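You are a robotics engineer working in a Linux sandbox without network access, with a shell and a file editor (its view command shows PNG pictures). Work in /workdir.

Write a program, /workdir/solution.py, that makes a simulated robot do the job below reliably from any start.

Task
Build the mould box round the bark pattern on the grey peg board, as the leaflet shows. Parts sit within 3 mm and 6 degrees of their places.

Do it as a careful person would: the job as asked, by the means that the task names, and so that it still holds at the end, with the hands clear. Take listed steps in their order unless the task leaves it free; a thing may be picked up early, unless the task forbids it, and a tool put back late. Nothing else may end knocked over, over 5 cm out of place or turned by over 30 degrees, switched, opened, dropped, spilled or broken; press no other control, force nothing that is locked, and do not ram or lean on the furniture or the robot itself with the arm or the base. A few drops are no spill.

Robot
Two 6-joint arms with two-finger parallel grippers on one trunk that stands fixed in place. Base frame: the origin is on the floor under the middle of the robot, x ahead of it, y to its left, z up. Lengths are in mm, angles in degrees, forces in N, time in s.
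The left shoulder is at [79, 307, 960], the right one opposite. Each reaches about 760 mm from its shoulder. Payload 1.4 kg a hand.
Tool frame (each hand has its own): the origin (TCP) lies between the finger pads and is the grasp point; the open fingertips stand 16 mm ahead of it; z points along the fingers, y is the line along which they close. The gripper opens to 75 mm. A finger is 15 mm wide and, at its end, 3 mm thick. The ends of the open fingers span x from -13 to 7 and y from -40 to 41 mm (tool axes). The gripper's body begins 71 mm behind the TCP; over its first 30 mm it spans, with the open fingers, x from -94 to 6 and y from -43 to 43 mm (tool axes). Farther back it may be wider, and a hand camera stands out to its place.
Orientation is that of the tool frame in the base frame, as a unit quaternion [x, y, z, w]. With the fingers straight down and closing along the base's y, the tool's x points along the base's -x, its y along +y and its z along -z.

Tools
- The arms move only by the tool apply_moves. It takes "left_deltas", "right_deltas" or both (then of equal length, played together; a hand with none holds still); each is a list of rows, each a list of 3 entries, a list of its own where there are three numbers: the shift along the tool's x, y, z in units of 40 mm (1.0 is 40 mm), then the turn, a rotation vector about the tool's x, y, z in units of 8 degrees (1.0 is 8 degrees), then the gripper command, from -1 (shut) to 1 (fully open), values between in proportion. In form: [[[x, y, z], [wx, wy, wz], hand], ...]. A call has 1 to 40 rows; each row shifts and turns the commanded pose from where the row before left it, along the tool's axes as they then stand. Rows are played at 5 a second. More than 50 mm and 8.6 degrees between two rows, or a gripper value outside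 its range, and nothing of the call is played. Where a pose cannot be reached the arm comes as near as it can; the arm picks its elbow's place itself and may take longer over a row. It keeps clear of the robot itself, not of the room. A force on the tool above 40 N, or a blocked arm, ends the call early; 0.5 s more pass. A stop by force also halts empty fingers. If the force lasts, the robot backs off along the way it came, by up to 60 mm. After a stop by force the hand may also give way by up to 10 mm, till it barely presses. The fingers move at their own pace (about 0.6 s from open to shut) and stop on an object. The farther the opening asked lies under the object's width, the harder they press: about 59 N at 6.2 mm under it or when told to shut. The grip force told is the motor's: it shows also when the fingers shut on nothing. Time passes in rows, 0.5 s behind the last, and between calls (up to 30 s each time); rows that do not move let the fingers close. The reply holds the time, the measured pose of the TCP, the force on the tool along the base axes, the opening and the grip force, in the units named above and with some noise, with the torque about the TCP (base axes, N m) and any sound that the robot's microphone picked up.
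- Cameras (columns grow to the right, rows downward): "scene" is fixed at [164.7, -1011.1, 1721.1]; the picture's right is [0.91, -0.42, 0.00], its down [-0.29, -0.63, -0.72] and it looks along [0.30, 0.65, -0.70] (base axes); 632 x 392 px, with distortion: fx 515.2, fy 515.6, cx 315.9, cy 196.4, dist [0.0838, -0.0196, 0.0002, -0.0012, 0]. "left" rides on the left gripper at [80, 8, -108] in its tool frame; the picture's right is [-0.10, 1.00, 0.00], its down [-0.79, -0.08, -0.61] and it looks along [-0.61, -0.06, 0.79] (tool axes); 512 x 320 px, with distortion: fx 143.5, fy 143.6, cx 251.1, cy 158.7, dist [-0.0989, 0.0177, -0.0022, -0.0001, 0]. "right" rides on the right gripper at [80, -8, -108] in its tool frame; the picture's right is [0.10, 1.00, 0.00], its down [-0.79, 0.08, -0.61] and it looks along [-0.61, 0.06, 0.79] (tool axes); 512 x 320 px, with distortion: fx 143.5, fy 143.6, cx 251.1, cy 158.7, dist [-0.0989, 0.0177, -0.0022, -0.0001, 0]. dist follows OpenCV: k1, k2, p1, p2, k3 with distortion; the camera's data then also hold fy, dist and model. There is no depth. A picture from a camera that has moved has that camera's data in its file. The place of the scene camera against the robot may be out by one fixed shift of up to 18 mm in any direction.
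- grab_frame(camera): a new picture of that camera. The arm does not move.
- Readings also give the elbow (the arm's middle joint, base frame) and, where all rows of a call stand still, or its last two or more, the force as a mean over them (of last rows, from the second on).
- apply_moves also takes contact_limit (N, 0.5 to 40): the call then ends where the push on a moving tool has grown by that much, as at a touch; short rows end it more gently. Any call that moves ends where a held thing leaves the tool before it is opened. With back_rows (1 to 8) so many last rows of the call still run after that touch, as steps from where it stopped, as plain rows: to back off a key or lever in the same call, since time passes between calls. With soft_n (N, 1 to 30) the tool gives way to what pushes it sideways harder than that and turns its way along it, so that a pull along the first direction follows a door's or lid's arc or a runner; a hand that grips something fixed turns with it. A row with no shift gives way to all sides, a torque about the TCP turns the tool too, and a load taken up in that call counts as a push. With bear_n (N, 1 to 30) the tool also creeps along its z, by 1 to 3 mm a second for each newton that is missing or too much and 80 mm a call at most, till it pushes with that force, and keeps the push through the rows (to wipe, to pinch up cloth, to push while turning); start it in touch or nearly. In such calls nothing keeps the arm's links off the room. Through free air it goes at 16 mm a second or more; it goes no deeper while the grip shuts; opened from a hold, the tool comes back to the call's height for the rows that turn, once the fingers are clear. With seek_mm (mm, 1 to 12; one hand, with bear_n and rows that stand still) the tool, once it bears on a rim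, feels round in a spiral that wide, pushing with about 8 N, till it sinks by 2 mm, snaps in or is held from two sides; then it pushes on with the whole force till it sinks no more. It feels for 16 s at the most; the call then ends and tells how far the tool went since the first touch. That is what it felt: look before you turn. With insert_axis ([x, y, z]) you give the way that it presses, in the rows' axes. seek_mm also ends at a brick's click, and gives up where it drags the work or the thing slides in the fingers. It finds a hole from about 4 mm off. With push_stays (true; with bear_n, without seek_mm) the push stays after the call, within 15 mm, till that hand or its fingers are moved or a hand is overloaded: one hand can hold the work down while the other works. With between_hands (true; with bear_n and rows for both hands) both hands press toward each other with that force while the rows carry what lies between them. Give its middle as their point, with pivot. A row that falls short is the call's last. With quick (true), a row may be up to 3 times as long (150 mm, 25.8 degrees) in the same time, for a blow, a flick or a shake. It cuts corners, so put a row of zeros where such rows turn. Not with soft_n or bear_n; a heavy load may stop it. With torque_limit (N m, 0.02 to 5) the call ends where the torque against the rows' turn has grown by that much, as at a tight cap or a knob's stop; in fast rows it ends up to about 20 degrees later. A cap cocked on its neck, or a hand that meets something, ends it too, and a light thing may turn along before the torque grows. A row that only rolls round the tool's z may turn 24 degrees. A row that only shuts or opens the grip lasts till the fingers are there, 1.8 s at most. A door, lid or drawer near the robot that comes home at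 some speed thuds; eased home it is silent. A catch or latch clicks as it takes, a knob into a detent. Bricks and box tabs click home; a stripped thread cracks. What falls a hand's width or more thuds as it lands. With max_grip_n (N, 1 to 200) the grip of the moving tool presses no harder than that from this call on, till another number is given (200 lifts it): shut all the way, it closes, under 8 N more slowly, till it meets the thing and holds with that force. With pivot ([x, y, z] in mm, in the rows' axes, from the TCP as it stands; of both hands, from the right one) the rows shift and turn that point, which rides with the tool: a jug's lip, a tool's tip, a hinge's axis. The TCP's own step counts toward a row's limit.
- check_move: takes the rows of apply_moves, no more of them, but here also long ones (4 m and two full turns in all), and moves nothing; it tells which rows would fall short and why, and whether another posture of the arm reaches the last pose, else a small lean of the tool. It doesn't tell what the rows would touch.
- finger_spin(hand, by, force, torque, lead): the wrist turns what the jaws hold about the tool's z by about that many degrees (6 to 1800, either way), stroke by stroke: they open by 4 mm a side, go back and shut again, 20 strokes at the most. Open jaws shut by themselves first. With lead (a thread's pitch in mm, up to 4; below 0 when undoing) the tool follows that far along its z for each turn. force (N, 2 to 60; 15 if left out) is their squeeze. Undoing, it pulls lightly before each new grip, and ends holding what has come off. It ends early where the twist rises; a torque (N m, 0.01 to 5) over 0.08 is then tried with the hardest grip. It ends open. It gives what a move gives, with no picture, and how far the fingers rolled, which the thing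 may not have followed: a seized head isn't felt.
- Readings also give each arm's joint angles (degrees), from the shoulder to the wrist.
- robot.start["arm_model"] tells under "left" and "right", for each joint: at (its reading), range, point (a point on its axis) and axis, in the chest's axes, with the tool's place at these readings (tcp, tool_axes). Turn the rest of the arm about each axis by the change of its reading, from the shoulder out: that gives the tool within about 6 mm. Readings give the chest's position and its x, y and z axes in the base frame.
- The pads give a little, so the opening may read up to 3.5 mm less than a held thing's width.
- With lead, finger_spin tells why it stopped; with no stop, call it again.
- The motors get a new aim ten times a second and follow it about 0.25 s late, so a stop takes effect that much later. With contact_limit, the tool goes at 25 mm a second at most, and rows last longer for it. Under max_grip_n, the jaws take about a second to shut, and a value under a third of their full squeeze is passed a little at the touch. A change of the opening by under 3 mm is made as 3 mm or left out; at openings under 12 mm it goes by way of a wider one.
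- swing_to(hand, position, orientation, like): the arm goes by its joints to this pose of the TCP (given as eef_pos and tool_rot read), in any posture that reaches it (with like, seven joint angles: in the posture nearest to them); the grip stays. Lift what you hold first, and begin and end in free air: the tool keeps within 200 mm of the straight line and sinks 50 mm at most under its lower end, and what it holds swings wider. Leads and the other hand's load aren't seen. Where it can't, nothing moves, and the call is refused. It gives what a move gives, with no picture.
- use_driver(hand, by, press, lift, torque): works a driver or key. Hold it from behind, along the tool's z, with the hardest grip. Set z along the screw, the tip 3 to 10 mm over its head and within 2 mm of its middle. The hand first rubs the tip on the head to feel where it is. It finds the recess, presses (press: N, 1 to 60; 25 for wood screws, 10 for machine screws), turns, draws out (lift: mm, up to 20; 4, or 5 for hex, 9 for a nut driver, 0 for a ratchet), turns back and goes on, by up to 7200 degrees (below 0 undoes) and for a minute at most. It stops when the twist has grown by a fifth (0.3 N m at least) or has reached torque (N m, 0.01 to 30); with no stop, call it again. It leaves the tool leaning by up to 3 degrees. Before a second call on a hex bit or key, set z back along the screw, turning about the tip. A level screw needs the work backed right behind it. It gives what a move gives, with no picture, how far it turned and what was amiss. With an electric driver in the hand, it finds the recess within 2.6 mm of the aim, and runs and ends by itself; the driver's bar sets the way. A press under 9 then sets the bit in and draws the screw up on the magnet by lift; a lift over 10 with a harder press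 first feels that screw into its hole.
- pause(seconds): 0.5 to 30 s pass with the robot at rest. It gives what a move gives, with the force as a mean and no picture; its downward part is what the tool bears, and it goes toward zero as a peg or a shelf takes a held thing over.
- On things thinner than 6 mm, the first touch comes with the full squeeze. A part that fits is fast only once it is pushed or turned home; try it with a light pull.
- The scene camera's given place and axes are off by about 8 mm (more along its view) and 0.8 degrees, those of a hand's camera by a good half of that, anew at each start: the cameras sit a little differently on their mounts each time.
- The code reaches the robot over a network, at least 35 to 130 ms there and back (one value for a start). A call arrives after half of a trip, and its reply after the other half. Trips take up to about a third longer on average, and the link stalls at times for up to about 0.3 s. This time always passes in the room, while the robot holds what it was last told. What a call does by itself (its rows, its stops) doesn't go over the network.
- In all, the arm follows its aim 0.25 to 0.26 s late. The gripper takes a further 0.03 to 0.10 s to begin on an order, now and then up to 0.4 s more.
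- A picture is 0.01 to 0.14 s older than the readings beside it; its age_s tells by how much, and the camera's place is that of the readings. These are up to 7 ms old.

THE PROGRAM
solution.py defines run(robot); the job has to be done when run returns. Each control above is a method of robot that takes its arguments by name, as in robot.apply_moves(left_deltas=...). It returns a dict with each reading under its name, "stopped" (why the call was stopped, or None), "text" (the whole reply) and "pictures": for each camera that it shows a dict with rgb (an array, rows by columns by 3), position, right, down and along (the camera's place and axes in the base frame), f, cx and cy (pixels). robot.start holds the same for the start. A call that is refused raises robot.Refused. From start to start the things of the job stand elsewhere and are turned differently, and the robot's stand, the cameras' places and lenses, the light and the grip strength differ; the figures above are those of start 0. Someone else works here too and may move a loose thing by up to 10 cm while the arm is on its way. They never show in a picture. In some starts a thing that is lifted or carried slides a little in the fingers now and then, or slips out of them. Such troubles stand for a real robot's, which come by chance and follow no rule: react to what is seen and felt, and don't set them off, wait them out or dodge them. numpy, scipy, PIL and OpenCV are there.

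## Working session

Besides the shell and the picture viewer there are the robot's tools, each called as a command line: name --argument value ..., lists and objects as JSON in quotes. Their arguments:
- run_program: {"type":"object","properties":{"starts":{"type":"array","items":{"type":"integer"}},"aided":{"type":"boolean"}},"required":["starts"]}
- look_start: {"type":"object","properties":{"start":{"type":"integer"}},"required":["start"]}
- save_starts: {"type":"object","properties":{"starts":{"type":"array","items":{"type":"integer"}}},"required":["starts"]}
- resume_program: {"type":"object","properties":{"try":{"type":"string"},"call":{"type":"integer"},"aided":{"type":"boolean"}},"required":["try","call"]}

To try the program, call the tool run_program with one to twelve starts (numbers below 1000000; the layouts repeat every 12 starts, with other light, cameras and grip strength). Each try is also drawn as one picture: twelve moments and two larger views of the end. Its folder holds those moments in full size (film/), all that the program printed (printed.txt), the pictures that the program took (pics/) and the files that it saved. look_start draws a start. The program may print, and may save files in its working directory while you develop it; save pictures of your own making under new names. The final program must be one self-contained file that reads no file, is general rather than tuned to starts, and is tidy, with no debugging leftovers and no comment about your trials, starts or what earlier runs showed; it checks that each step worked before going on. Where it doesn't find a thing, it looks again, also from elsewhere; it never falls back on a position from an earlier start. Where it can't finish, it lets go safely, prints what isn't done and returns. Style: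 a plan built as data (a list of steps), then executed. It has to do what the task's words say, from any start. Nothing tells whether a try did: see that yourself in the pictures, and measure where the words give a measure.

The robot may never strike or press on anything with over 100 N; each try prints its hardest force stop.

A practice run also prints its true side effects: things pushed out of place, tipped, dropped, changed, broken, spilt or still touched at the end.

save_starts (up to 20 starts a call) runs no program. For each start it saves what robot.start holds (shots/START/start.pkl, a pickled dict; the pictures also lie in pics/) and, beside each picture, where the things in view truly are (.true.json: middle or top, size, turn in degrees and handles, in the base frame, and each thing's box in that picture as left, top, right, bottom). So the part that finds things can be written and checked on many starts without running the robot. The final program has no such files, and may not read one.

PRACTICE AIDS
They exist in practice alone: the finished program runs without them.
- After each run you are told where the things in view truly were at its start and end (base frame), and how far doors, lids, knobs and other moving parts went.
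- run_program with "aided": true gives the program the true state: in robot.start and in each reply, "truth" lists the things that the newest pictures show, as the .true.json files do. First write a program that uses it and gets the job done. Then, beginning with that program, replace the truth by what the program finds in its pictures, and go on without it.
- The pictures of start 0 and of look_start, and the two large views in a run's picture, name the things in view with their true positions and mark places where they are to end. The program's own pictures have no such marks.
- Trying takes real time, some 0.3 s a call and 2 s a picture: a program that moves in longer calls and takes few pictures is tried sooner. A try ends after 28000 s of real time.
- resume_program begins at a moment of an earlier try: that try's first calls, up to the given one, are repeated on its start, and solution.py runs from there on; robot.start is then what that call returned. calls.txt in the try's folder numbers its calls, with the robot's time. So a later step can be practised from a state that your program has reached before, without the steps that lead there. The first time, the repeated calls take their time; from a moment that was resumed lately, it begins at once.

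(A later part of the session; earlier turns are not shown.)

```bash
cd /workdir; ls runs | tail -15; wc -l src/*; sed -n 115,160p runs/028_start102/debug.txt | cut -c1-260
```

```text
027_start93
027_start94
027_start95
028_start100
028_start101
028_start102
028_start103
028_start104
028_start105
028_start106
028_start107
028_start96
028_start97
028_start98
028_start99
   194 src/a_geometry.py
   239 src/b_shapes.py
   227 src/c_vision.py
   232 src/d_world.py
   183 src/e_arm.py
   202 src/f_eyes.py
   420 src/g_planning.py
   184 src/h_finding.py
    83 src/i_traffic.py
   454 src/j_job.py
  2418 total
[265 399s]   pressed [-0.1 -0.6 -2.6] lag [-0.1  0.4  0.1  0.2  0.2  0.5] F [2.3, 1.1, 0.8] open 29.6
[266 400s]   pressed [ 0.5 -0.5 10.5] lag [ 0.1  1.2  1.1 -1.5 -0.4  0.2] F [1.8, 0.5, 6.5] open 29.6
[272 405s]   pic 56 r board0:0.77,0.73 post9:0.65,0.63   
[272 405s]   SEATED post9 [ 0.1 -0.5  1.5  0.1 -0.3 -0.8]
[272 405s] PICK post11 right [ 672.9 -327.7  739.6] yaw -97 tilt 0 pitch 35>35 tcp [ 0.  0. 36.] cost 2.9 -> [457.1 -10.3 760.9] yaw -55 tilt 0 seat
[279 426s]   pic 58 r board0:0.78 post11:0.71   
[282 429s]   pic 59 r board0:0.70 post11:0.68   
[283 431s]   settled [ 0.  -0.2  0.9] rot [-0.2 -0.1 -0. ] 
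[284 433s]   hold 29.8 [ 0.3  0.9  0.4 -0.   0.2 -0.1]
[287 435s]   pic 60 r *sprue13:0.61 post11:0.61  inhand [-0.1 -0.1  0.3 -0.4  0.2  0.2] err [ 1.1 -2.6  1.3] tilt 2/2
[292 445s]   watch (array([491.1, 169.3, 868.5]), '232')
[295 446s]   pic 61 r board0:0.85,0.76 post11:0.83,0.81/s3  inhand [ 1.  -0.1 -0.7 -0.5 -0.2  0.2] err [-1.2 -0.8  1.6] tilt 1/0
[299 451s]   pic 63 r board0:0.78,0.75 post11:0.82,0.66/s8  inhand [-1.2 -0.1  1.7 -0.4  3.6  0.2] err [-0.8  2.5  0.5] tilt 5/1
[312 464s]   settled [-2.9 -2.9 -2.6] rot [0.3 1.4 0. ] 
[313 466s]   pressed [-0.7  0.9  0.1] lag [-0.2  0.2  0.7 -1.5 -0.2 -0. ] F [-0.5, -0.8, 0.2] open 29.6
[314 468s]   pressed [-0.9  1.1 17.9] lag [-0.3  2.7  0.9 -3.7  0.2  0.3] F [-4.9, -5.1, 10.9] open 29.6
[317 469s]   pic 65 r board0:0.73,0.77 post11:0.79,0.56  inhand [-1.3 -0.1  1.8 -0.3  3.9 -0. ] err [-1.   2.   0.4] tilt 0/4
[322 473s]   pic 67 r board0:0.65,0.72/s18 post11:0.80,0.47  inhand [-1.4 -0.1  2.  -0.3  4.2 -0.1] err [-0.3  2.3  0.2] tilt 3/2
[322 473s] PRINT Setback: the post has slid in the fingers.
[323 478s] ONWARD 1.601432761021265 [450.1 -17.8 760.9] yaw -53 tilt 0 True
[328 487s]   SWING STRAINED [ 0.  -4.  -2.3 -7.3  0.6 -1.7]
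[330 491s]   watch (array([458. , 133.8, 868.6]), '208')
[333 492s]   pic 69 r board0:0.73,0.64/s18 post11:0.74,0.52  inhand [-1.3 -0.2  2.1  0.   4.   0.1] err [0.6 2.5 1.3] tilt 3/8
[337 502s]   pic 71 r board0:0.74,0.79 post11:0.79,0.36/s18  inhand [-3.5 -0.1 12.8  0.1  8.5  0. ] err [ 0.8  9.9 -3.1] tilt 5/9
[337 502s] PRINT Setback: the post has slid in the fingers.
[338 505s] ONWARD 1.9934163260922662 [410.9 -16.6 761.1] yaw -58 tilt 0 True
[345 517s]   watch (array([457. , 134.5, 868.9]), '203')
[348 518s]   pic 73 r board0:0.83,0.82 post11:0.70,0.30  inhand [-3.4 -0.1 12.7  0.1  8.5 -0. ] err [ 0.5 10.9 -2.6] tilt 0/13
[352 524s]   pic 75 r board0:0.76,0.79 post11:0.66,0.71/s18  inhand [ 1.3 -0.1  2.7  0.1 -3.7  0. ] err [0.5 0.8 1.5] tilt 11/13
[352 524s] PRINT Setback: the post has slid in the fingers.
[353 528s] ONWARD 1.1124394560626516 [410.9 -16.8 761.2] yaw -58 tilt 0 True
[360 540s]   watch (array([389.8, 168.3, 869.9]), '239')
[363 541s]   pic 77 r board0:0.87,0.83 post11:0.63,0.63  inhand [ 1.4 -0.2  2.7  0.1 -4.1  0.2] err [0.6 0.5 1.8] tilt 0/1
[367 546s]   pic 79 r board0:0.82,0.82 post11:0.67,0.71  inhand [ 1.5 -0.2  2.7 -0.1 -4.1  0.2] err [0.3 0.7 0.8] tilt 0/1
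[371 551s]   settled [-0.4 -0.3 -1.8] rot [ 0.  0. -0.] 
[372 552s]   pressed [ 0.4 -0.5 -0. ] lag [-0.2  0.2  0.3 -1.1 -0.3 -0.3] F [-0.3, 0.4, 0.2] open 29.6
[373 554s]   pressed [-0.1  0.5  9.8] lag [ 0.1  1.5  0.8 -2.7  0.2 -0.3] F [-1.1, -2.4, 6.9] open 29.6
[379 559s]   pic 81 r board0:0.86,0.81 post11:0.72,0.62   
[379 559s] BERTH [490.8 -49.3 739.3] yaw -58 tilt 0 -> [490.8 -49.3 739.3] yaw -58 tilt 0
[379 559s]   SEATED post11 [-0.2 -0.   1.1 -0.8  0.5 -0.5]
[379 559s] PICK post12 right [ 688.9 -411.2  740.2] yaw -130 tilt 0 pitch 45>45 tcp [ 0.  0. 36.] cost 12.5 -> [400.  160.  739.5] yaw -60 tilt 0 stage
[386 578s]   pic 83 r post12:0.65   
[389 581s]   pic 84 r post12:0.66   
[395 588s]   settled [-0.2  0.2 -0.6] rot [-0.1  0.2 -0.1] 
[396 590s]   hold 29.8 [-1.   0.3 -0.4  0.1 -0.3  0.1]
[399 592s]   pic 85 r post12:0.72  inhand [-0.4  0.3 -0.1 -0.  -0.3  0.2] err [ 2.2 -0.8  0.5] tilt 0/0
```

```bash
cd /workdir; cat src/j_job.py
```

```text
# -------------------------------------------------------------------------- building

# For each kind of part: what it sits on, and its poses there.
SEATS = {
    "pattern": ("board", [pose([0, 0, BOARD_TOP])]),
    "post": ("board", [pose([*peg, BOARD_TOP], rz(90 * k)) for k, peg in enumerate(PEGS)]),
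    "notched wall": ("board", [pose([x, 0, BOARD_TOP], rz(90)) for x in (-70, 70)]),
    "long wall": ("board", [pose([0, y, BOARD_TOP]) for y in (-50, 50)]),
    "bridge": ("board", [pose([0, 0, BOARD_TOP + NOTCH_BOTTOM - LUG])]),
    "sprue pin": ("bridge", [pose([SPRUE_HOLE, 0, 21 - PIN_NECK])]),
    "vent pin": ("bridge", [pose([VENT_HOLE, 0, 21 - PIN_NECK])]),
}
# Where the hands look over the table from: x, y, z, yaw and pitch.
SURVEY = {
    "right": [(320, -130, 950, 10, 0), (390, -40, 950, 75, 15), (500, -130, 940, -15, 22), (580, -290, 940, 10, 28),
              (380, -280, 950, 50, 0), (320, -480, 950, -10, 0), (500, -490, 940, -35, 22), (410, -230, 940, -70, 15)],
    "left": [(330, 110, 950, -10, 0), (390, 30, 950, -85, 15), (520, 80, 940, -10, 28), (540, 230, 950, -10, 24),
             (350, 250, 960, -30, 0), (410, 160, 950, 50, 15)],
}
AIMS = [(0, 0)] * 3 + [(1, 0), (-1, 0), (0, 1), (0, -1), (1.5, 1.5), (-1.5, -1.5), (1.5, -1.5), (-1.5, 1.5)]
SLIDE_PRESS = 14
SQUEEZE = np.diag(np.square([0, 0.3, 0, 0.4, 0, 0.4]))


class Stuck(Exception):
    """There is no way to go on."""


def differs(A, B, shift, turn):
    change = untwist(inv(A) @ B)
    return norm(change[:3]) > shift or norm(change[3:]) > turn


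class Builder:
    """The plan's actions.  Each returns True if it has nothing left to do, and else makes one move."""

    def __init__(self, robot):
        self.world = World()
        for kind, looks in LOOKS.items():
            for _ in range(looks.count):
                self.world.add(kind)
        self.arms = [Arm(robot, self.world, hand) for hand in SIDE]
        self.eyes = Eyes(robot, self.world, self.arms)
        self.finder, self.traffic, self.board = Finder(self.eyes), Traffic(self.eyes), self.world.things[0]
        self.calibrated, self.doubted, self.given_up, self.missed_at = [], set(), set(), {}
        self.held, self.taken_from = None, None
        self.ready, self.jammed, self.inspected = False, False, False
        self.home, self.berth, self.drags = EYE, EYE, 0

    def planner(self):
        return Planner(self.eyes)

    def seated(self):
        return sum(thing.seat is not None for thing in self.world.things)

    def get_ready(self):
        """Brings both hands to their rests, from where every later move begins."""
        if not self.ready:
            for arm in self.arms:
                arm.swing(PARK[arm.hand])
            self.ready = True
        return True

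    # ---- looking

    def tour(self, stops, *focus):
        """Takes a picture at each stop; gives the views, and what each of them shows."""
        views, seen = [], []
        for arm, goal in stops:
            self.traffic.travel(arm, goal)
            seen.append(self.eyes.look([arm], *focus))
            views.append(self.eyes.views[-1])
        return views, seen

    def stops_round(self, thing):
        point = apply(self.world.pose(thing), thing.shape.middle)
        arm = self.held.arm if self.held else min(self.arms, key=lambda arm: norm(point - shoulder(arm.hand)))
        yaws = heading(point - shoulder(arm.hand)) + np.array([-65, 0, 65])
        places = [np.clip(point - 80 * rz(yaw)[:, 0], [250, -520, 890], [590, 250, 890]) for yaw in yaws]
        return [(arm, pose(place, downward(yaw, 8))) for place, yaw in zip(places, yaws)]

    def stops_over_table(self, shift):
        return [(arm, pose(np.add(stop[:3], shift), downward(*stop[3:])))
                for arm in self.arms for stop in SURVEY[arm.hand]]

    def missing(self):
        return [thing for thing in self.world.things if thing.lost and thing not in self.given_up]

    def find(self):
        """Looks for what is missing: round where it was, then all over the table, then from other places."""
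        if not self.missing():
            return True
        known, views = [thing for thing in self.missing() if thing.votes is not None], []
        rounds = [[stop for thing in known for stop in self.stops_round(thing)],
                  self.stops_over_table((0, 0, 0)), self.stops_over_table((-35, 40, -25))]
        for stops in filter(len, rounds):
            views += self.tour(stops)[0]
            for arm in self.arms:
                own = [view for view in views if view.arm is arm]
                if arm not in self.calibrated and self.finder.calibrate(own, self.board):
                    self.calibrated.append(arm)
                    self.finder.refine([view for view in views if view.arm in self.calibrated], self.board)
            for kind in LOOKS if len(self.calibrated) == len(self.arms) else ():
                hints = [self.world.pose(thing) for thing in known if thing.kind == kind and thing.lost]
                seats = self.open_seats(kind) if hints and kind in SEATS else []
                self.finder.find(views, kind, hints + seats, fallen=bool(hints) or stops is rounds[-1])
            if not self.missing():
                return False
        self.given_up.update(self.missing())

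    def expect(self, *things):
        """Looks with the working and the watching hand; fails unless the things are about where they should be."""
        seen = self.eyes.look(self.traffic.on_duty, self.board, *things)
        for thing in things:
            if thing.lost or seen.get(thing) is False:
                thing.lost, self.missed_at[thing] = not thing.held, self.world.pose(thing)[:3, 3]
                raise Failure(f"the {thing.kind} is not where it was")

    def inspect(self):
        """Looks at the box from three sides; a part that does not show in its seat has to be found again."""
        if self.inspected:
            return True
        parts = [thing for thing in self.world.of_kind(*SEATS) if thing.kind != "pattern"]  # the box hides the pattern
        looks = self.tour(self.stops_round(self.board), self.board, *parts)[1]
        self.inspected = True
        for thing in parts:
            verdicts = [seen.get(thing) for seen in looks]
            unseen = verdicts.count(False) > 1 and True not in verdicts
            if unseen or not self.sits(thing, self.world.pose(thing.parent) @ thing.seat):
                thing.seat, thing.lost = None, True

    # ---- taking and leaving

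    def approach(self, move, spare):
        """Brings the fingers to their place at a thing, looking twice on the way.

        A thing that was missed and then found in the same place just shows badly from here.
        """
        arm, thing, world = move.arm, move.thing, self.world
        planned = world.pose(thing) @ move.grasp
        confirmed = thing in self.missed_at and norm(self.missed_at.pop(thing) - world.pose(thing)[:3, 3]) < 4

        def look():
            if confirmed:
                self.eyes.look([arm], self.board, thing)
            else:
                self.expect(thing)

        def tool(height):
            goal = world.pose(thing) @ move.grasp
            if differs(planned, goal, 15, 10) and "pin" not in thing.kind or differs(planned, goal, 15, 45):
                raise Failure(f"the {thing.kind} does not lie as it seemed to")
            return raised(goal, height)

        self.traffic.clear_for(arm)
        self.traffic.rise(arm)
        arm.grip = grip_for(move.width + spare)
        self.traffic.travel(arm, planned)
        look()
        arm.line(arm.eased(tool(38)))
        look()
        arm.line(tool(2), step=10)
        arm.settle(tool(0), within=0.9, upward=0.7)

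    def grasp(self, move):
        arm, thing = move.arm, move.thing
        self.approach(move, ROOM_TO_TAKE)
        arm.open_to(0)
        if not move.width - 4.5 < arm.opening < move.width + 2:
            arm.open_to(move.width + ROOM_TO_TAKE)
            thing.lost = True
            arm.setbacks.append(arm.tool)
            raise Failure(f"the fingers did not close on the {thing.kind}")

    def pick(self, move):
        """Takes a thing up; the pads centre it and line it up, the rest stays as it stood."""
        arm, thing = move.arm, move.thing
        self.grasp(move)
        off = untwist(self.world.relative(thing, arm)[0] @ move.grasp) * [1, 0, 1, 0, 1, 0]
        local, self.taken_from = twist(off) @ inv(move.grasp), self.world.pose(thing)
        self.world.put(thing, arm.tool @ local, seen_from(local, in_hand(1.0, 0.9) + SQUEEZE), arm)
        arm.load, self.held, self.jammed = thing, move, False
        arm.line(raised(arm.tool, 30), step=6)
        self.expect(thing)

    def release(self, T, parent=None):
        """Lets go of the held thing, which comes to rest at T."""
        arm, thing = self.held.arm, self.held.thing
        arm.relax()
        arm.open_to(arm.opening + ROOM_TO_LEAVE)
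        arm.load, self.held, self.inspected = None, None, False
        self.world.put(thing, T, [1, 1, 2, 1, 1, 1.5], parent)
        arm.line(arm.eased(raised(arm.tool, 40)), step=8)
        self.expect(thing)

    def insert(self, base, seat):
        """Lowers the held part into a seat of the base; where it meets the rim, it looks and aims anew."""
        arm, thing, world = self.held.arm, self.held.thing, self.world
        mouth, planned = PARTS[thing.kind].depth, inv(thing.local)

        def tool(height, aside=(0, 0)):
            return world.pose(base) @ shifted(seat, [*aside, height]) @ inv(thing.local)

        def check():
            self.expect(self.board, base, thing)
            if differs(planned, inv(thing.local), 4, 4 if "pin" not in thing.kind else 8):
                raise Failure(f"the {thing.kind} has slid in the fingers")

        def sinks_to(height, aside):
            arm.line(tool(height, aside), step=4, learn=False)
            return (inv(seat) @ world.relative(thing, base)[0])[2, 3] < max(height + 6, 3.5 if mouth < 30 else 8)

        self.traffic.travel(arm, tool(mouth + 10))
        self.traffic.watch([tool(mouth + 7), tool(0)])
        check()
        for aside in AIMS:
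            arm.line(tool(mouth + 7, aside), step=8)
            check()
            arm.line(tool(mouth + 4, aside), step=8)
            arm.settle(tool(mouth + 4, aside), thing.local[:3, 3])
            went_in = all(sinks_to(height, aside) for height in [mouth - d for d in (11, 26) if d < mouth] + [-9])
            world.loosen(self.board, on_table(0.4, 0.2))
            world.loosen(thing, self.eyes.slack(thing, 0.5))
            if went_in:
                return self.release(world.pose(base) @ seat, base)
            self.eyes.look(self.traffic.on_duty, thing, self.board)
            arm.relax()
        self.jammed = True
        arm.setbacks.append(arm.tool)
        raise Failure(f"the {thing.kind} does not go in")

    def set_down(self, target):
        """Lowers the held thing till the table bears it; from higher up if it is not seen where it should hang."""
        arm, thing = self.held.arm, self.held.thing
        planned = inv(thing.local)
        self.traffic.travel(arm, target @ planned)
        self.traffic.watch([raised(target @ planned, 40), target @ planned])
        self.eyes.look(self.traffic.on_duty, thing)
        if differs(planned, inv(thing.local), 4, 8):
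            raise Failure(f"the {thing.kind} has slid in the fingers")
        goal, clear = target @ inv(thing.local), 45 if thing.misses else 5
        arm.line(raised(goal, clear + 1), step=10)
        arm.settle(raised(goal, clear), thing.local[:3, 3], within=1.0)
        for height in range(clear - 11, -30, -10):
            arm.line(raised(goal, height), step=3, learn=False)
            if arm.tool[2, 3] > goal[2, 3] + height + 3.5:
                break
        self.release(shifted(target, (self.world.pose(thing) - target)[:3, 3] * [1, 1, 0]))

    def recover(self):
        """After a failure: finds out whether the held thing is still in the fingers."""
        for arm in self.arms:
            if arm.adrift:
                arm.anchor()
                if watcher := self.traffic.watcher:
                    watcher.setbacks.append(watcher.tool)
        if self.held:
            arm, thing = self.held.arm, self.held.thing
            arm.send([], rest=3)
            if arm.opening < self.held.width - 4.5:
                self.world.put(thing, self.world.pose(thing), np.ones(6))
                arm.load, self.held, thing.lost = None, None, True
                self.traffic.rise(arm)
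                arm.open_to(FULL_OPENING)

    # ---- bringing the board within reach

    def draw_near(self):
        """Draws the board to a berth near its home if the hands cannot reach its seats; first clears the way."""
        now = self.world.pose(self.board)
        if differs(self.home, now, 65, 40):
            self.home = now
        if not self.held and not self.drags and differs(self.berth, now, 12, 6):
            wanted = [(kind, self.open_seats(kind)) for kind, (base, _) in SEATS.items() if base == "board"]
            self.berth, self.drags = self.planner().berth(self.board, self.home, wanted), 7
        if self.drags > 1 and differs(self.berth, now, 11, 5):
            self.drags -= 1
            planner = self.planner()
            points, barring = planner.swept(self.board, self.berth)
            barring = [thing for thing in barring if thing in planner.loose_parts()]
            if self.held:
                return self.carry_out(planner.onward(self.held, [], False))
            if barring:
                return self.carry_out(planner.clear_away(barring, points))
            if (move := planner.handle(self.board, self.berth)) is not NO_MOVE:
                return self.drag(move)
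        if self.drags:
            self.berth, self.drags = now, 0
        return True

    def drag(self, move):
        """Draws the board over the table by a peg, a short way at a time, for as long as it follows readily."""
        arm, board, world = move.arm, self.board, self.world
        self.grasp(move)
        gaps = []
        try:
            while abs(arm.lag).max() < 9:
                now, before = world.pose(board), arm.tool
                gaps.append(norm(untwist(inv(now) @ move.target) * [1, 1, 0, 0, 0, 1.5]))
                if gaps[-1] < 4 or len(gaps) > 3 and gaps[-3] - gaps[-1] < 3:
                    break
                arm.line(between(now, move.target, min(1, 14 / gaps[-1])) @ move.grasp, step=4, learn=False)
                T = arm.tool @ inv(before) @ now
                world.put(board, pose([*T[:2, 3], world.table], rz(heading(T[:3, 0]))), on_table(2.5, 2))
                self.expect(board)
        except Failure:
            board.lost = True
            raise
        finally:
            arm.relax()
            arm.open_to(move.width + ROOM_TO_TAKE)
            world.loosen(board, on_table(1.5, 1))
        self.traffic.rise(arm)
        self.expect(board)

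    def slide(self, move):
        """Draws a flat part along with the fingertips on its top; it trails them, so it is then sought anew."""
        arm, thing = move.arm, move.thing
        self.approach(move, 0)
        now = self.world.pose(thing)
        path = [raised(now @ move.grasp, -depth) for depth in np.linspace(0, SLIDE_PRESS, 5)]
        path += [raised(between(now, move.target, part) @ move.grasp, -SLIDE_PRESS) for part in np.linspace(0, 1, 30)]
        path += [raised(path[-1], height) for height in (0, 8, 16, 30, SLIDE_PRESS + 30)]
        self.world.put(thing, between(now, move.target, 0.8), on_table(5, 5))
        thing.lost = True
        arm.follow(arm.joints_for(np.array(path)), learn=False)

    # ---- mounting

    def open_seats(self, kind):
        base, seats = SEATS[kind]
        taken = [thing.seat[:3, 3] for thing in self.world.of_kind(kind) if thing.seat is not None]
        return [self.world.pose(self.world.of_kind(base)[0]) @ seat for seat in seats
                if not any(norm(seat[:2, 3] - other[:2]) < 5 for other in taken)]

    def sits(self, thing, seat):
        middle, T = pose(thing.shape.middle), self.world.pose(thing)
        off = untwist(inv(seat @ middle) @ T @ middle)
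        return norm(off[:3]) < 3.5 and norm(off[3:5]) < 5 and abs(off[5]) < 4 + PARTS[thing.kind].play[5]

    def mount(self, kind):
        """Brings the parts of a kind into their seats, in any order."""
        world, part = self.world, PARTS[kind]
        base = world.of_kind(SEATS[kind][0])[0]
        loose = [thing for thing in world.of_kind(kind) if thing.seat is None and thing.stands]
        for thing, seat in product(loose, self.open_seats(kind)):
            T = min(seat @ part.same, key=lambda T: norm(untwist(inv(T) @ world.pose(thing))[3:]))
            if self.sits(thing, T):
                world.put(thing, world.pose(thing), [1, 1, 1.5, 0.7, 0.7, 1.2], base)
                world.fasten(thing, inv(world.pose(base)) @ T, part.play)
        loose, seats = [thing for thing in loose if thing.seat is None], self.open_seats(kind)
        if not seats:
            return True
        if not base.stands or not loose and not self.held:
            raise Stuck(f"a {kind if base.stands else base.kind} cannot be found")
        planner = self.planner()
        if self.held:
            sure = not self.jammed and self.held.thing.misses < 3 and self.held.thing.kind == kind
            return self.carry_out(planner.onward(self.held, self.open_seats(self.held.thing.kind), sure), base)
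        above_board = self.board.shape.bulk[None] + [[0, 0, 0], [0, 0, 99]]
        strays = [thing for thing in loose
                  if distance(world.pose(thing)[None, :3, 3], world.pose(self.board), above_board) < 0]
        move = planner.next_move(strays or loose, seats)
        if move is NO_MOVE and (slide := cheapest([planner.slide(thing) for thing in loose])) is not NO_MOVE:
            return self.slide(slide)
        if move is NO_MOVE:
            move = planner.make_way(strays or loose, seats)
        if move is NO_MOVE and not self.doubted.issuperset(loose):
            self.doubted.update(loose)
            for thing, other in product(loose, planner.loose_parts() + loose):
                other.lost |= norm((world.pose(thing) - world.pose(other))[:3, 3]) < 110
            raise Failure(f"no hand can take the {kind} as it seems to lie")
        self.carry_out(move, base)

    def carry_out(self, move, base=None):
        if move is NO_MOVE:
            raise Stuck("no hand has a way to go on")
        seat = inv(self.world.pose(base)) @ move.target
        if not self.held:
            self.pick(move)
        if move.seats:
            self.insert(base, seat)
        else:
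            self.set_down(move.target)

    def finish(self):
        """Sets down what is still held, if need be where it was taken, and takes the hands away."""
        for _ in range(3):
            try:
                self.recover()
                if self.held:
                    move = self.planner().onward(self.held, [], False)
                    self.set_down(self.taken_from if move is NO_MOVE else move.target)
                return self.traffic.clear_for(None)
            except Failure as failure:
                print(f"Setback: {failure}.")


# -------------------------------------------------------------------------- the plan


@dataclass
class Step:
    name: str
    action: object
    arguments: tuple = ()


PLAN = [
    Step("raise the hands over the table", Builder.get_ready),
    Step("find the board and the parts", Builder.find),
    Step("have the board within reach", Builder.draw_near),
    Step("set the bark pattern on its pins", Builder.mount, ("pattern",)),
    Step("set the four posts on their pegs", Builder.mount, ("post",)),
    Step("slide the notched walls into the grooves", Builder.mount, ("notched wall",)),
    Step("slide the long walls into the grooves", Builder.mount, ("long wall",)),
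    Step("lay the bridge in the notches", Builder.mount, ("bridge",)),
    Step("put the sprue pin in the red hole", Builder.mount, ("sprue pin",)),
    Step("put the vent pin in the yellow hole", Builder.mount, ("vent pin",)),
    Step("check the box from three sides", Builder.inspect),
]
PATIENCE = 30


def execute(plan, builder):
    """Always works on the first step that is not done, so a step that comes undone is taken up again.

    Gives the steps that are left when there is no way on, or when the box has not grown for too long.
    """
    left, failed, spent = plan, False, Counter()
    while spent[builder.seated()] < PATIENCE:
        spent[builder.seated()] += 2 if failed else 1
        try:
            if failed:
                builder.recover()
            left, failed = plan, False
            while left[0].action(builder, *left[0].arguments):
                left = left[1:]
                if not left:
                    return left
        except (Failure, np.linalg.LinAlgError) as failure:
            print(f"Setback: {failure}.")
            failed = True
        except Stuck as reason:
            print(f"Stopping: {reason}.")
            break
    return left


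def run(robot):
    builder = Builder(robot)
    left = execute(PLAN, builder)
    builder.finish()
    print("Not done: " + "; ".join(step.name for step in left) + "." if left else "The mould box is built.")
```

```bash
cd /workdir; cat src/e_arm.py src/f_eyes.py src/i_traffic.py
```

```text
# ------------------------------------------------------------------------------ arms

FULL_OPENING = 75.0
# The hand's corners and its camera, the room they need, and the front and top of the robot's trunk.
BULGES = np.array([[-94, -48, -71], [-94, 48, -71], [6, -48, -71], [6, 48, -71], [80, 0, -108]], float)
BULGE_ROOM, TRUNK_FRONT, TRUNK_TOP = np.array([15, 15, 15, 15, 32]), 168, 854


def grip_for(opening):
    return float(np.clip(2 * opening / FULL_OPENING - 1, -1, 1))


class Arm:
    """Moves the true tool, making up for the arm's errors and for the friction in its joints."""

    def __init__(self, robot, world, hand):
        self.robot, self.world, self.hand = robot, world, hand
        self.play, self.grip, self.load = np.array([PLAY, PLAY]), 1.0, None
        self.adrift, self.setbacks = False, []
        self.read(robot.start)
        self.command = self.joints

    def read(self, reply):
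        hand, mirror = self.hand, -SIDE[self.hand]
        self.angles = a = list(reply[hand + "_joint angles"])
        direct = np.array([mirror * a[0], a[1], a[3], a[4], mirror * (a[5] - 90), mirror * a[6]])
        tool = pose(reply[hand + "_eef_pos"], Rotation.from_quat(reply[hand + "_tool_rot"]).as_matrix())
        self.joints = direct + np.clip((inverse(hand, tool)[0] - direct) / 2, -0.05, 0.05)
        self.opening = reply[hand + "_gripper_width"]

    @property
    def lag(self):
        return self.command - self.joints

    @property
    def strained(self):
        """Whether something holds the arm back."""
        return (abs(self.lag) - PLAY).max() > 2

    @property
    def true_joints(self):
        return self.joints + self.world.joint_errors(self.hand, self.joints, self.lag)[0]

    @property
    def tool(self):
        return self.tool_at(self.true_joints)

    def tool_at(self, joints):
        return self.world.true_frames(self.hand, joints)[2]

    def solve(self, tools):
        return inverse(self.hand, inv(self.world.base(self.hand)) @ tools, self.world.loss(self.hand))

    def joints_for(self, tools):
        return self.solve(tools)[0]

    def margin(self, tools):
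        """How far poses lie inside the arm's range, in mm of reach or degrees of a joint."""
        q, spare = self.solve(tools)
        offsets = self.world.offsets(self.hand)
        room = np.minimum(q - JOINT_LOW - np.maximum(offsets, 0), JOINT_HIGH + np.minimum(offsets, 0) - q)
        bulges = tools[..., :3, :3] @ BULGES.T + tools[..., :3, 3:]
        clear = np.maximum(bulges[..., 0, :] - TRUNK_FRONT, bulges[..., 2, :] - TRUNK_TOP) - BULGE_ROOM
        return np.minimum(np.minimum(spare, clear.min(-1)), np.delete(room, 2, -1).min(-1))

    def setbacks_near(self, tools):
        """How often something went wrong with the tool about in these poses."""
        return sum((norm(tools[..., :3, 3] - T[:3, 3]) < 60) & ((tools[..., :3, :3] * T[:3, :3]).sum((-1, -2)) > 2.95)
                   for T in self.setbacks)

    def eased(self, T):
        """T, or the pose nearest to it that the arm reaches by leaning the tool outward."""
        across = np.cross(unit((T[:3, 3] - shoulder(self.hand)) * [1, 1, 0]), UP)
        for lean in range(0, 40, 2):
            tilted = pose(T[:3, 3], Rotation.from_rotvec(across * lean * DEG).as_matrix() @ T[:3, :3])
            if self.margin(tilted) > 3:
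                return tilted
        raise Failure(f"the {self.hand} arm cannot get there")

    def send(self, commands, rest=0):
        """Plays commanded joint angles as rows, and then some rows that stand still."""
        rows, last, before = [], self.command, forward(self.hand, self.command)
        for command in commands:
            command = np.clip(command, JOINT_LOW - 2, JOINT_HIGH + 2)
            step = untwist(inv(before) @ forward(self.hand, command))
            count = int(max(norm(step[:3]) / 45, norm(step[3:]) / 8)) + 1
            for q in np.linspace(last, command, count + 1)[1:]:
                after = forward(self.hand, q)
                step, before = untwist(inv(before) @ after), after
                rows.append((q, [list(step[:3] / 40), list(step[3:] / 8), self.grip]))
            last = command
        rows += [(last, [[0, 0, 0], [0, 0, 0], self.grip])] * rest
        for first in range(0, len(rows), 40):
            batch = rows[first:first + 40]
            try:
                reply = self.robot.apply_moves(**{self.hand + "_deltas": [row for _, row in batch]})
            except self.robot.Refused as refusal:
                raise Failure(f"a move of the {self.hand} arm was refused") from refusal
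            self.read(reply)
            self.command = batch[-1][0]
            if reply["stopped"] or "out of reach" in reply["text"]:
                self.command, self.adrift = self.joints, True
                self.setbacks.append(self.tool)
                raise Failure(f"the {self.hand} arm {reply['stopped'] or 'fell short'}")

    def follow(self, path, learn=True, rest=0):
        """Takes the true joints along a path; a joint that turns back first crosses its play."""
        start, now, lag, commands = self.joints, self.true_joints, self.lag, []
        for goal in path:
            way = np.sign(goal - now) * (abs(goal - now) > 0.05)
            play = np.where(way > 0, self.play[1], self.play[0])
            lag = np.where(way != 0, way * np.maximum(way * lag, 0.9 * play), lag)
            now = np.where(way != 0, goal, now)
            commands.append(now - self.world.joint_errors(self.hand, now, lag)[0] + lag)
        self.send(commands, rest)
        turned = (self.joints - start) * np.sign(self.lag) > 0.08
        for j in np.nonzero(turned & learn)[0]:
            side = int(self.lag[j] > 0)
            self.play[side, j] += 0.6 * (np.clip(abs(self.lag[j]), 0.3 * PLAY[j], 2.2 * PLAY[j]) - self.play[side, j])

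    def line(self, goal, step=20.0, learn=True):
        """Moves the tool in a straight line."""
        start = self.tool
        change = untwist(inv(start) @ goal)
        count = int(max(norm(change[:3]) / step, norm(change[3:]) / 5)) + 1
        path = np.array([between(start, goal, k / count) for k in range(1, count + 1)])
        if self.margin(goal) < 0:
            raise Failure(f"the {self.hand} arm cannot reach that far")
        self.follow(self.joints_for(path), learn)

    def settle(self, goal, point=(0, 0, 0), within=0.45, upward=0.25):
        """Trims the joints until a point of the tool stands over its place; last with the wrist alone."""
        for attempt in range(12):
            points, axes, tool, _ = self.world.true_frames(self.hand, self.true_joints)
            place = apply(tool, point)
            miss = np.r_[apply(goal, point) - place, untwist(pose(turn=goal[:3, :3] @ tool[:3, :3].T))[3:]]
            weights = np.array([1, 1, upward, 0.7, 0.7, 1.2])
            allowed = within + 0.06 * attempt
            if self.strained and norm(miss[:3]) > 6:
                self.setbacks.append(goal)
                raise Failure(f"the {self.hand} arm is held back")
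            if norm(miss[:2]) < allowed and norm((miss * weights)[2:]) < 0.45 + allowed or self.strained:
                return
            J = np.c_[np.cross(axes, place - points) * DEG, axes].T * weights[:, None]
            for used in ([3, 4, 5], [0, 3, 4, 5], [1, 3, 4, 5], [0, 1, 3, 4, 5], list(range(6))):
                change = np.zeros(6)
                change[used] = np.linalg.lstsq(J[:, used], miss * weights, rcond=None)[0]
                if norm(J @ change - miss * weights) < 0.3 + 0.05 * attempt:
                    break
            self.follow([self.true_joints + change], rest=1)

    def swing(self, goal, lowest=lambda tool: np.inf):
        """Moves by the joints, lifted wherever lowest(tool), the room under the hand, is negative."""
        start, end = self.true_joints, self.joints_for(goal)
        count = int(max(norm(goal[:3, 3] - self.tool[:3, 3]) / 36, abs(end - start).max() / 7)) + 1
        path = np.linspace(start, end, count + 1)[1:]
        for q in path[:-1]:
            tool = self.tool_at(q)
            lifted = raised(tool, max(0, -lowest(tool)))
            if self.margin(lifted) > 0:
                q[:] = self.joints_for(lifted)
        self.follow(path, learn=False)
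        self.anchor()

    def anchor(self):
        """Gives the command anew as an absolute pose, since rows only add to it."""
        T = forward(self.hand, self.command)
        try:
            self.read(self.robot.swing_to(hand=self.hand, position=list(T[:3, 3]), like=self.angles,
                                          orientation=list(Rotation.from_matrix(T[:3, :3]).as_quat())))
            self.adrift = False
        except self.robot.Refused:
            pass

    def relax(self):
        """Takes the strain out of the joints."""
        self.send([self.joints])

    def open_to(self, opening):
        self.grip = grip_for(opening)
        self.send([], rest=3)


# ------------------------------------------------------------------ following things

FAINT_FIT, GOOD_FIT, SURE_FIT, CLEAR_FIT = 0.36, 0.52, 0.58, 0.65
SLACKS = 3, 8, 18
PADS = np.array([[x, 0, z] for x, z in ((0, 0), (0, 8), (0, 14), (-12, 4), (6, 4))], float)
OWN_VIEW_DOUBT = np.diag(np.square([0.7, 0, 0.7, 0, 1.5, 0]))
TWIN_SPREAD = np.diag(np.square([0.2, 0.2, 0.2, 0.2, 0.2, 0.2]))
TABLE_GRID = level_grid(range(370, 700, 9), range(-480, 250, 9), 0).reshape(-1, 3)


def on_table(shift, turn):
    """A covariance, in the table's axes, for something that slides and turns on it."""
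    return np.diag(np.square([shift, shift, 0.05, 0.03, 0.03, turn]))


def in_hand(shift, turn):
    """A covariance, in the tool's axes, for something that slides and turns between the pads."""
    return np.diag(np.square([shift, 0.1, shift, 0.15, turn, 0.15]))


def seen_from(T, covariance):
    """A covariance given in some frame, in the frame T within it."""
    A = adjoint(inv(T))
    return A @ covariance @ A.T


def evidence(fits):
    return sum((fit.support - FAINT_FIT) * len(fit.points) ** 0.5 for fit in fits.values())


class Eyes:
    """Takes pictures and keeps the world model in step with them."""

    def __init__(self, robot, world, arms):
        self.robot, self.world, self.arms = robot, world, arms
        self.views, self.wood, self.finger_fits = [], {}, dict.fromkeys(SIDE, 0)

    def photograph(self, arms):
        """A view from each of these hands; the arms creep, so their readings are taken afresh."""
        reply = self.robot.pause(seconds=0.5)
        for arm in self.arms:
            arm.read(reply)
        views = [View(self.robot.grab_frame(camera=arm.hand)["pictures"][arm.hand], arm) for arm in arms]
        for view in self.views:
            view.tensors.clear()
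        for view in views:
            self.prepare(view)
        self.views = self.views[:14] + self.views[14:][-30:] + views
        return views

    def prepare(self, view):
        """Masks the hands and balances the colours; the first views of the fingers also fix the camera's mount."""
        world, arm = self.world, view.arm
        world.begin(view)
        view.mask_hand(world.mount(arm.hand))
        view.balance(self.table_colour(view))
        view.hands = [(world.relative(other, view)[0], hand_boxes(other.opening))
                      for other in self.arms if other is not arm]
        if self.finger_fits[arm.hand] < 12 and arm.load is None and arm.opening > 25:
            fit = fit_pose(Sight(view, [], np.ones_like(view.free)), fingers_shape(arm.opening),
                           world.relative(arm, view)[0], world.spread(arm, view))
            if fit and fit.support > SURE_FIT and world.absorb(arm, view, fit):
                self.finger_fits[arm.hand] += 1
                view.mask_hand(world.mount(arm.hand))

    def table_colour(self, view):
        uv, seen = view.shows(apply(self.world.relative(None, view)[0], TABLE_GRID))
        colours = view.rgb[uv[seen, 1].astype(int), uv[seen, 0].astype(int)].astype(float)
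        r, g, b = colours.T
        colours = colours[(r > 1.05 * g) & (g > 1.12 * b) & (g > 0.74 * r)]
        if len(colours) > 100:
            light = colours.sum(1)
            self.wood[view.arm.hand] = np.median(colours[light >= np.percentile(light, 40)], 0)
        return self.wood.get(view.arm.hand, np.percentile(view.rgb.reshape(-1, 3), 80, axis=0))

    def slack(self, thing, amount):
        """How a thing may have moved unseen, as a covariance in its own axes."""
        turn = min(amount, 12)
        if thing.held:
            return seen_from(thing.local, in_hand(amount, turn))
        size = norm(thing.shape.high[:2] - thing.shape.low[:2])
        return seen_from(pose(turn=self.world.pose(thing)[:3, :3]), on_table(amount, turn * min(1.2, 70 / size)))

    def sight(self, view, group):
        return Sight(view, self.world.blockers(view, group), view.free_between if view.arm.load in group else None)

    def fits(self, views, thing, move=EYE, slack=0.0):
        """Fits of a thing after a move, in the views that show enough of it; with slack, of its whole assembly."""
        world = self.world
        group, shape = world.assembly(thing) if slack else ([thing], thing.shape)
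        fits = {view: fit_pose(self.sight(view, group), shape, world.relative(thing, view)[0] @ move,
                               world.spread(thing, view) + self.slack(thing, min(slack, 1.5))) for view in views}
        return {view: fit for view, fit in fits.items() if fit and len(fit.points) >= 25}

    def search(self, views, thing, slack):
        """Accounts (worth, slack, fits) of how a thing has moved unseen; in the fingers it mostly sinks."""
        world, rng, accounts = self.world, np.random.default_rng(0), []
        group, shape = world.assembly(thing)
        sunk = pose(-slack * world.pose(thing)[2, :3] * (thing.held and slack > 5))
        sights = [self.sight(view, group) for view in views]
        poses = [world.relative(thing, view)[0] @ sunk for view in views]
        spread = self.slack(thing, slack) + world.spread(thing, views[0])
        for _ in range(1 + slack // 5):
            move = search_pose(sights, shape, poses, spread, rng)[0]
            surprise = untwist(move) @ np.linalg.solve(spread, untwist(move))
            pinched = not thing.held or distance(PADS, thing.local @ sunk @ move, shape.boxes).min() < 3
            fits = self.fits(views, thing, sunk @ move, slack) if surprise < 14 and pinched else {}
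            needed = GOOD_FIT if thing.held or slack < 10 else CLEAR_FIT
            if any(fit.support > needed and not thing.edge_on(view) for view, fit in fits.items()):
                accounts.append((evidence(fits) - 0.1 * surprise - 0.02 * slack, slack, fits))
        return accounts

    def accept(self, thing, fits, slack=0.0):
        """Updates the world with the fits that are good enough; the holder's own view comes last and counts less."""
        world, before, telling = self.world, self.world.cover.copy(), {}
        world.loosen(thing, self.slack(thing, slack))
        for view, fit in sorted(fits.items(), key=lambda item: (item[0].arm is thing.parent, -item[1].support)):
            doubt = seen_from(thing.local, OWN_VIEW_DOUBT) * (view.arm is thing.parent)
            if not thing.edge_on(view):
                if fit.support > FAINT_FIT and world.absorb(thing, view, fit, doubt):
                    telling[view] = fit
            elif fit.support > GOOD_FIT and (telling or not slack):
                world.absorb(thing, view, fit, doubt)
        if slack and not telling:
            world.cover = before
        if telling and len(twins(thing.kind)) > 1:
            self.vote(thing, telling)
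        return bool(telling)

    def vote(self, thing, fits):
        """Weighs a thing against its twins, and takes it for one of them once the views clearly say so.

        A view counts as far as both the share and the amount of the edges that it bears out agree.
        """
        world, poses = self.world, twins(thing.kind)
        for view, fit in fits.items():
            sight = self.sight(view, [thing])
            others = [refine_pose(sight, thing.shape, fit.pose @ twin, fit.pose @ twin, TWIN_SPREAD) for twin in poses]
            if all(others):
                shares, amounts = np.array([(other.support, other.points.trust.sum()) for other in others]).T
                by_share = shares * len(fit.points) ** 0.5
                by_amount = (shares - FAINT_FIT) * amounts / amounts.mean() ** 0.5
                scores = np.array([by_share, by_amount, np.zeros(len(poses))])
                lead = np.median(scores - scores[:, :1], 0) / (3 if view.arm is thing.parent else 1)
                thing.votes = np.maximum(thing.votes + lead, -8)
        if thing.votes.max() > 1:
            twin = poses[thing.votes.argmax()]
            spread = seen_from(twin, world.spread(thing, thing.parent) + self.slack(thing, 1))
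            world.put(thing, world.pose(thing) @ twin, spread, thing.parent)
            thing.votes = np.zeros(len(poses))

    def track(self, views, thing, slacks=()):
        """True if the thing is seen about where it should be, False if not, None if the views cannot tell."""
        middle, farthest = thing.shape.middle, 400 + thing.shape.diagonal / 2
        views = [view for view in views if norm(apply(self.world.relative(thing, view)[0], middle)) < farthest]
        first = self.fits(views, thing)
        telling = [fit for view, fit in first.items() if not thing.edge_on(view)]
        if not telling:
            self.accept(thing, first)
            return None
        plain = all(fit.support > GOOD_FIT for fit in telling)
        watched = thing.held and any(view.arm is not thing.parent for view in first)
        seen = plain and not watched and self.accept(thing, first)
        if not seen:
            accounts = [(max(evidence(first), 0) + 0.9, 0, first)]
            for slack in slacks[:2 if plain else 3]:
                accounts += self.search(views, thing, slack)
            accounts.sort(key=lambda account: -account[0])
            seen = any(self.accept(thing, fits, slack) for _, slack, fits in accounts)
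        thing.misses = 0 if seen else thing.misses + any(len(fit.points) >= 60 for fit in telling)
        return seen

    def look(self, arms, *focus):
        """Takes pictures and tells of each thing whether it shows; those in focus are also sought near by."""
        views, seen = self.photograph(arms), {}
        for thing in sorted(self.world.things, key=lambda thing: (thing.parent is not None, -thing.shape.diagonal)):
            if thing.stands or thing.held:
                seen[thing] = self.track(views, thing, SLACKS if thing in focus else ())
                thing.lost = thing.misses >= 3 and thing.seat is None and not thing.held
        return seen

    def bare(self, points):
        """Where the pictures show the bare table."""
        wood, shown = np.zeros(len(points)), np.zeros(len(points))
        for view in self.views:
            camera = self.world.pose(view)
            local = apply(inv(camera), points)
            uv, seen = view.shows(local)
            seen &= norm(local) < 2 * (camera[2, 3] - self.world.table)
            light, blue, red = sample(view.colour, uv[None])[0].T
            wood += seen & (light > 0.62) & (abs(blue) < 0.1) & (abs(red) < 0.07)
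            shown += seen
        return (wood >= 2) & (wood > 0.3 * shown)

    def table_end(self):
        """The y of the table's left edge."""
        grid = level_grid(range(400, 780, 10), range(150, 560, 4), self.world.table)
        share = self.bare(grid.reshape(-1, 3)).reshape(grid.shape[:2]).mean(1)
        share[np.argmin(np.r_[share > 0.05, False]):] = 0
        return grid[np.argmax(np.cumsum(share - 0.4)), 0, 1] + 2


# ---------------------------------------------------------------------- moving about

PARK = {"right": pose([250, -400, 1030], downward(0, 15)), "left": pose([260, 340, 1030], downward(0, 15))}
OPEN_AIR = np.array([[170, -540, 0], [630, 300, 1300]])
WATCH_POSES = np.array([pose([x, y, 0], downward(yaw, pitch)) for x, y, yaw, pitch
                        in product(range(210, 561, 35), range(-460, 261, 35), range(-150, 151, 25), (0, 25))])


class Traffic:
    """Keeps the arms above the things and out of each other's way: one works, the other is parked or watches."""

    def __init__(self, eyes):
        self.eyes, self.world, self.arms = eyes, eyes.world, eyes.arms
        self.worker = self.watcher = None

    @property
    def on_duty(self):
        return [arm for arm in (self.worker, self.watcher) if arm]

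    def headroom(self, arm):
        """A function of the tool's pose: how far the hand and its load are above everything else."""
        world = self.world
        top = max([apply(world.pose(thing), thing.shape.corners)[:, 2].max() for thing in world.things if thing.stands]
                  + [world.table + 75])
        points, needs = hand_points(arm.hand, FULL_OPENING)
        if arm.load:
            points, needs = np.r_[points, apply(arm.load.local, arm.load.shape.corners)], np.r_[needs, np.full(8, 10)]
        return lambda tool: (apply(tool, points)[:, 2] - needs).min() - top - 22

    def rise(self, arm):
        missing = -self.headroom(arm)(arm.tool)
        if missing > 4:
            arm.line(arm.eased(raised(arm.tool, missing)))

    def park(self, arm):
        self.rise(arm)
        arm.swing(PARK[arm.hand], self.headroom(arm))

    def clear_for(self, arm):
        """Parks whichever arm would be in this one's way."""
        if self.watcher:
            self.park(self.watcher)
            self.watcher = None
        if self.worker not in (None, arm):
            self.park(self.worker)
        self.worker = arm

    def travel(self, arm, goal):
        """Brings the hand over the goal, above everything."""
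        self.clear_for(arm)
        self.rise(arm)
        room = self.headroom(arm)
        arm.swing(arm.eased(raised(goal, max(0, -room(goal)))), room)

    def watch(self, tools):
        """Brings the other hand to where it sees the worker's load from the side, clear of these tool poses."""
        worker, world = self.worker, self.world
        arm = next(arm for arm in self.arms if arm is not worker)
        room, load = self.headroom(arm), apply(tools[0] @ worker.load.local, worker.load.shape.corners)
        poses = WATCH_POSES[norm(WATCH_POSES[:, :2, 3] - load.mean(0)[:2]) < 330]
        poses[:, 2, 3] = -min(room(T) for T in WATCH_POSES[:2])
        poses = poses[(arm.margin(poses) > 6) & (arm.setbacks_near(poses) == 0)]
        cameras = poses @ world.mount(arm.hand)
        rays = load - cameras[:, None, :3, 3]
        shown = next(view for view in self.eyes.views if view.arm is arm).shows(rays @ cameras[:, :3, :3])[1].mean(1)
        side_on = np.minimum(abs(unit(rays.mean(1)) @ tools[0][:3, 1]), 0.8)
        worth = shown ** 2 * side_on * (250 / np.maximum(norm(rays.mean(1)), 200)) ** 2
        postures = [arm_points(worker, worker.joints_for(T)) for T in tools + [worker.tool]]
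        others, keep = map(np.concatenate, zip(*postures))

        def is_clear(joints):
            points, needs = arm_points(arm, joints)
            return (norm(points[:, None] - others) - needs[:, None] - keep).min() > 30

        for T in poses[np.argsort(-worth)[:np.sum(worth > 0.08)]]:
            hand = apply(T, hand_points(arm.hand, FULL_OPENING)[0])
            in_the_open = ((hand > OPEN_AIR[0]) & (hand < OPEN_AIR[1])).all()
            if in_the_open and all(map(is_clear, np.linspace(arm.joints_for(T), arm.joints, 7))):
                self.watcher, arm.grip = arm, 1.0
                arm.swing(T, room)
                return
```

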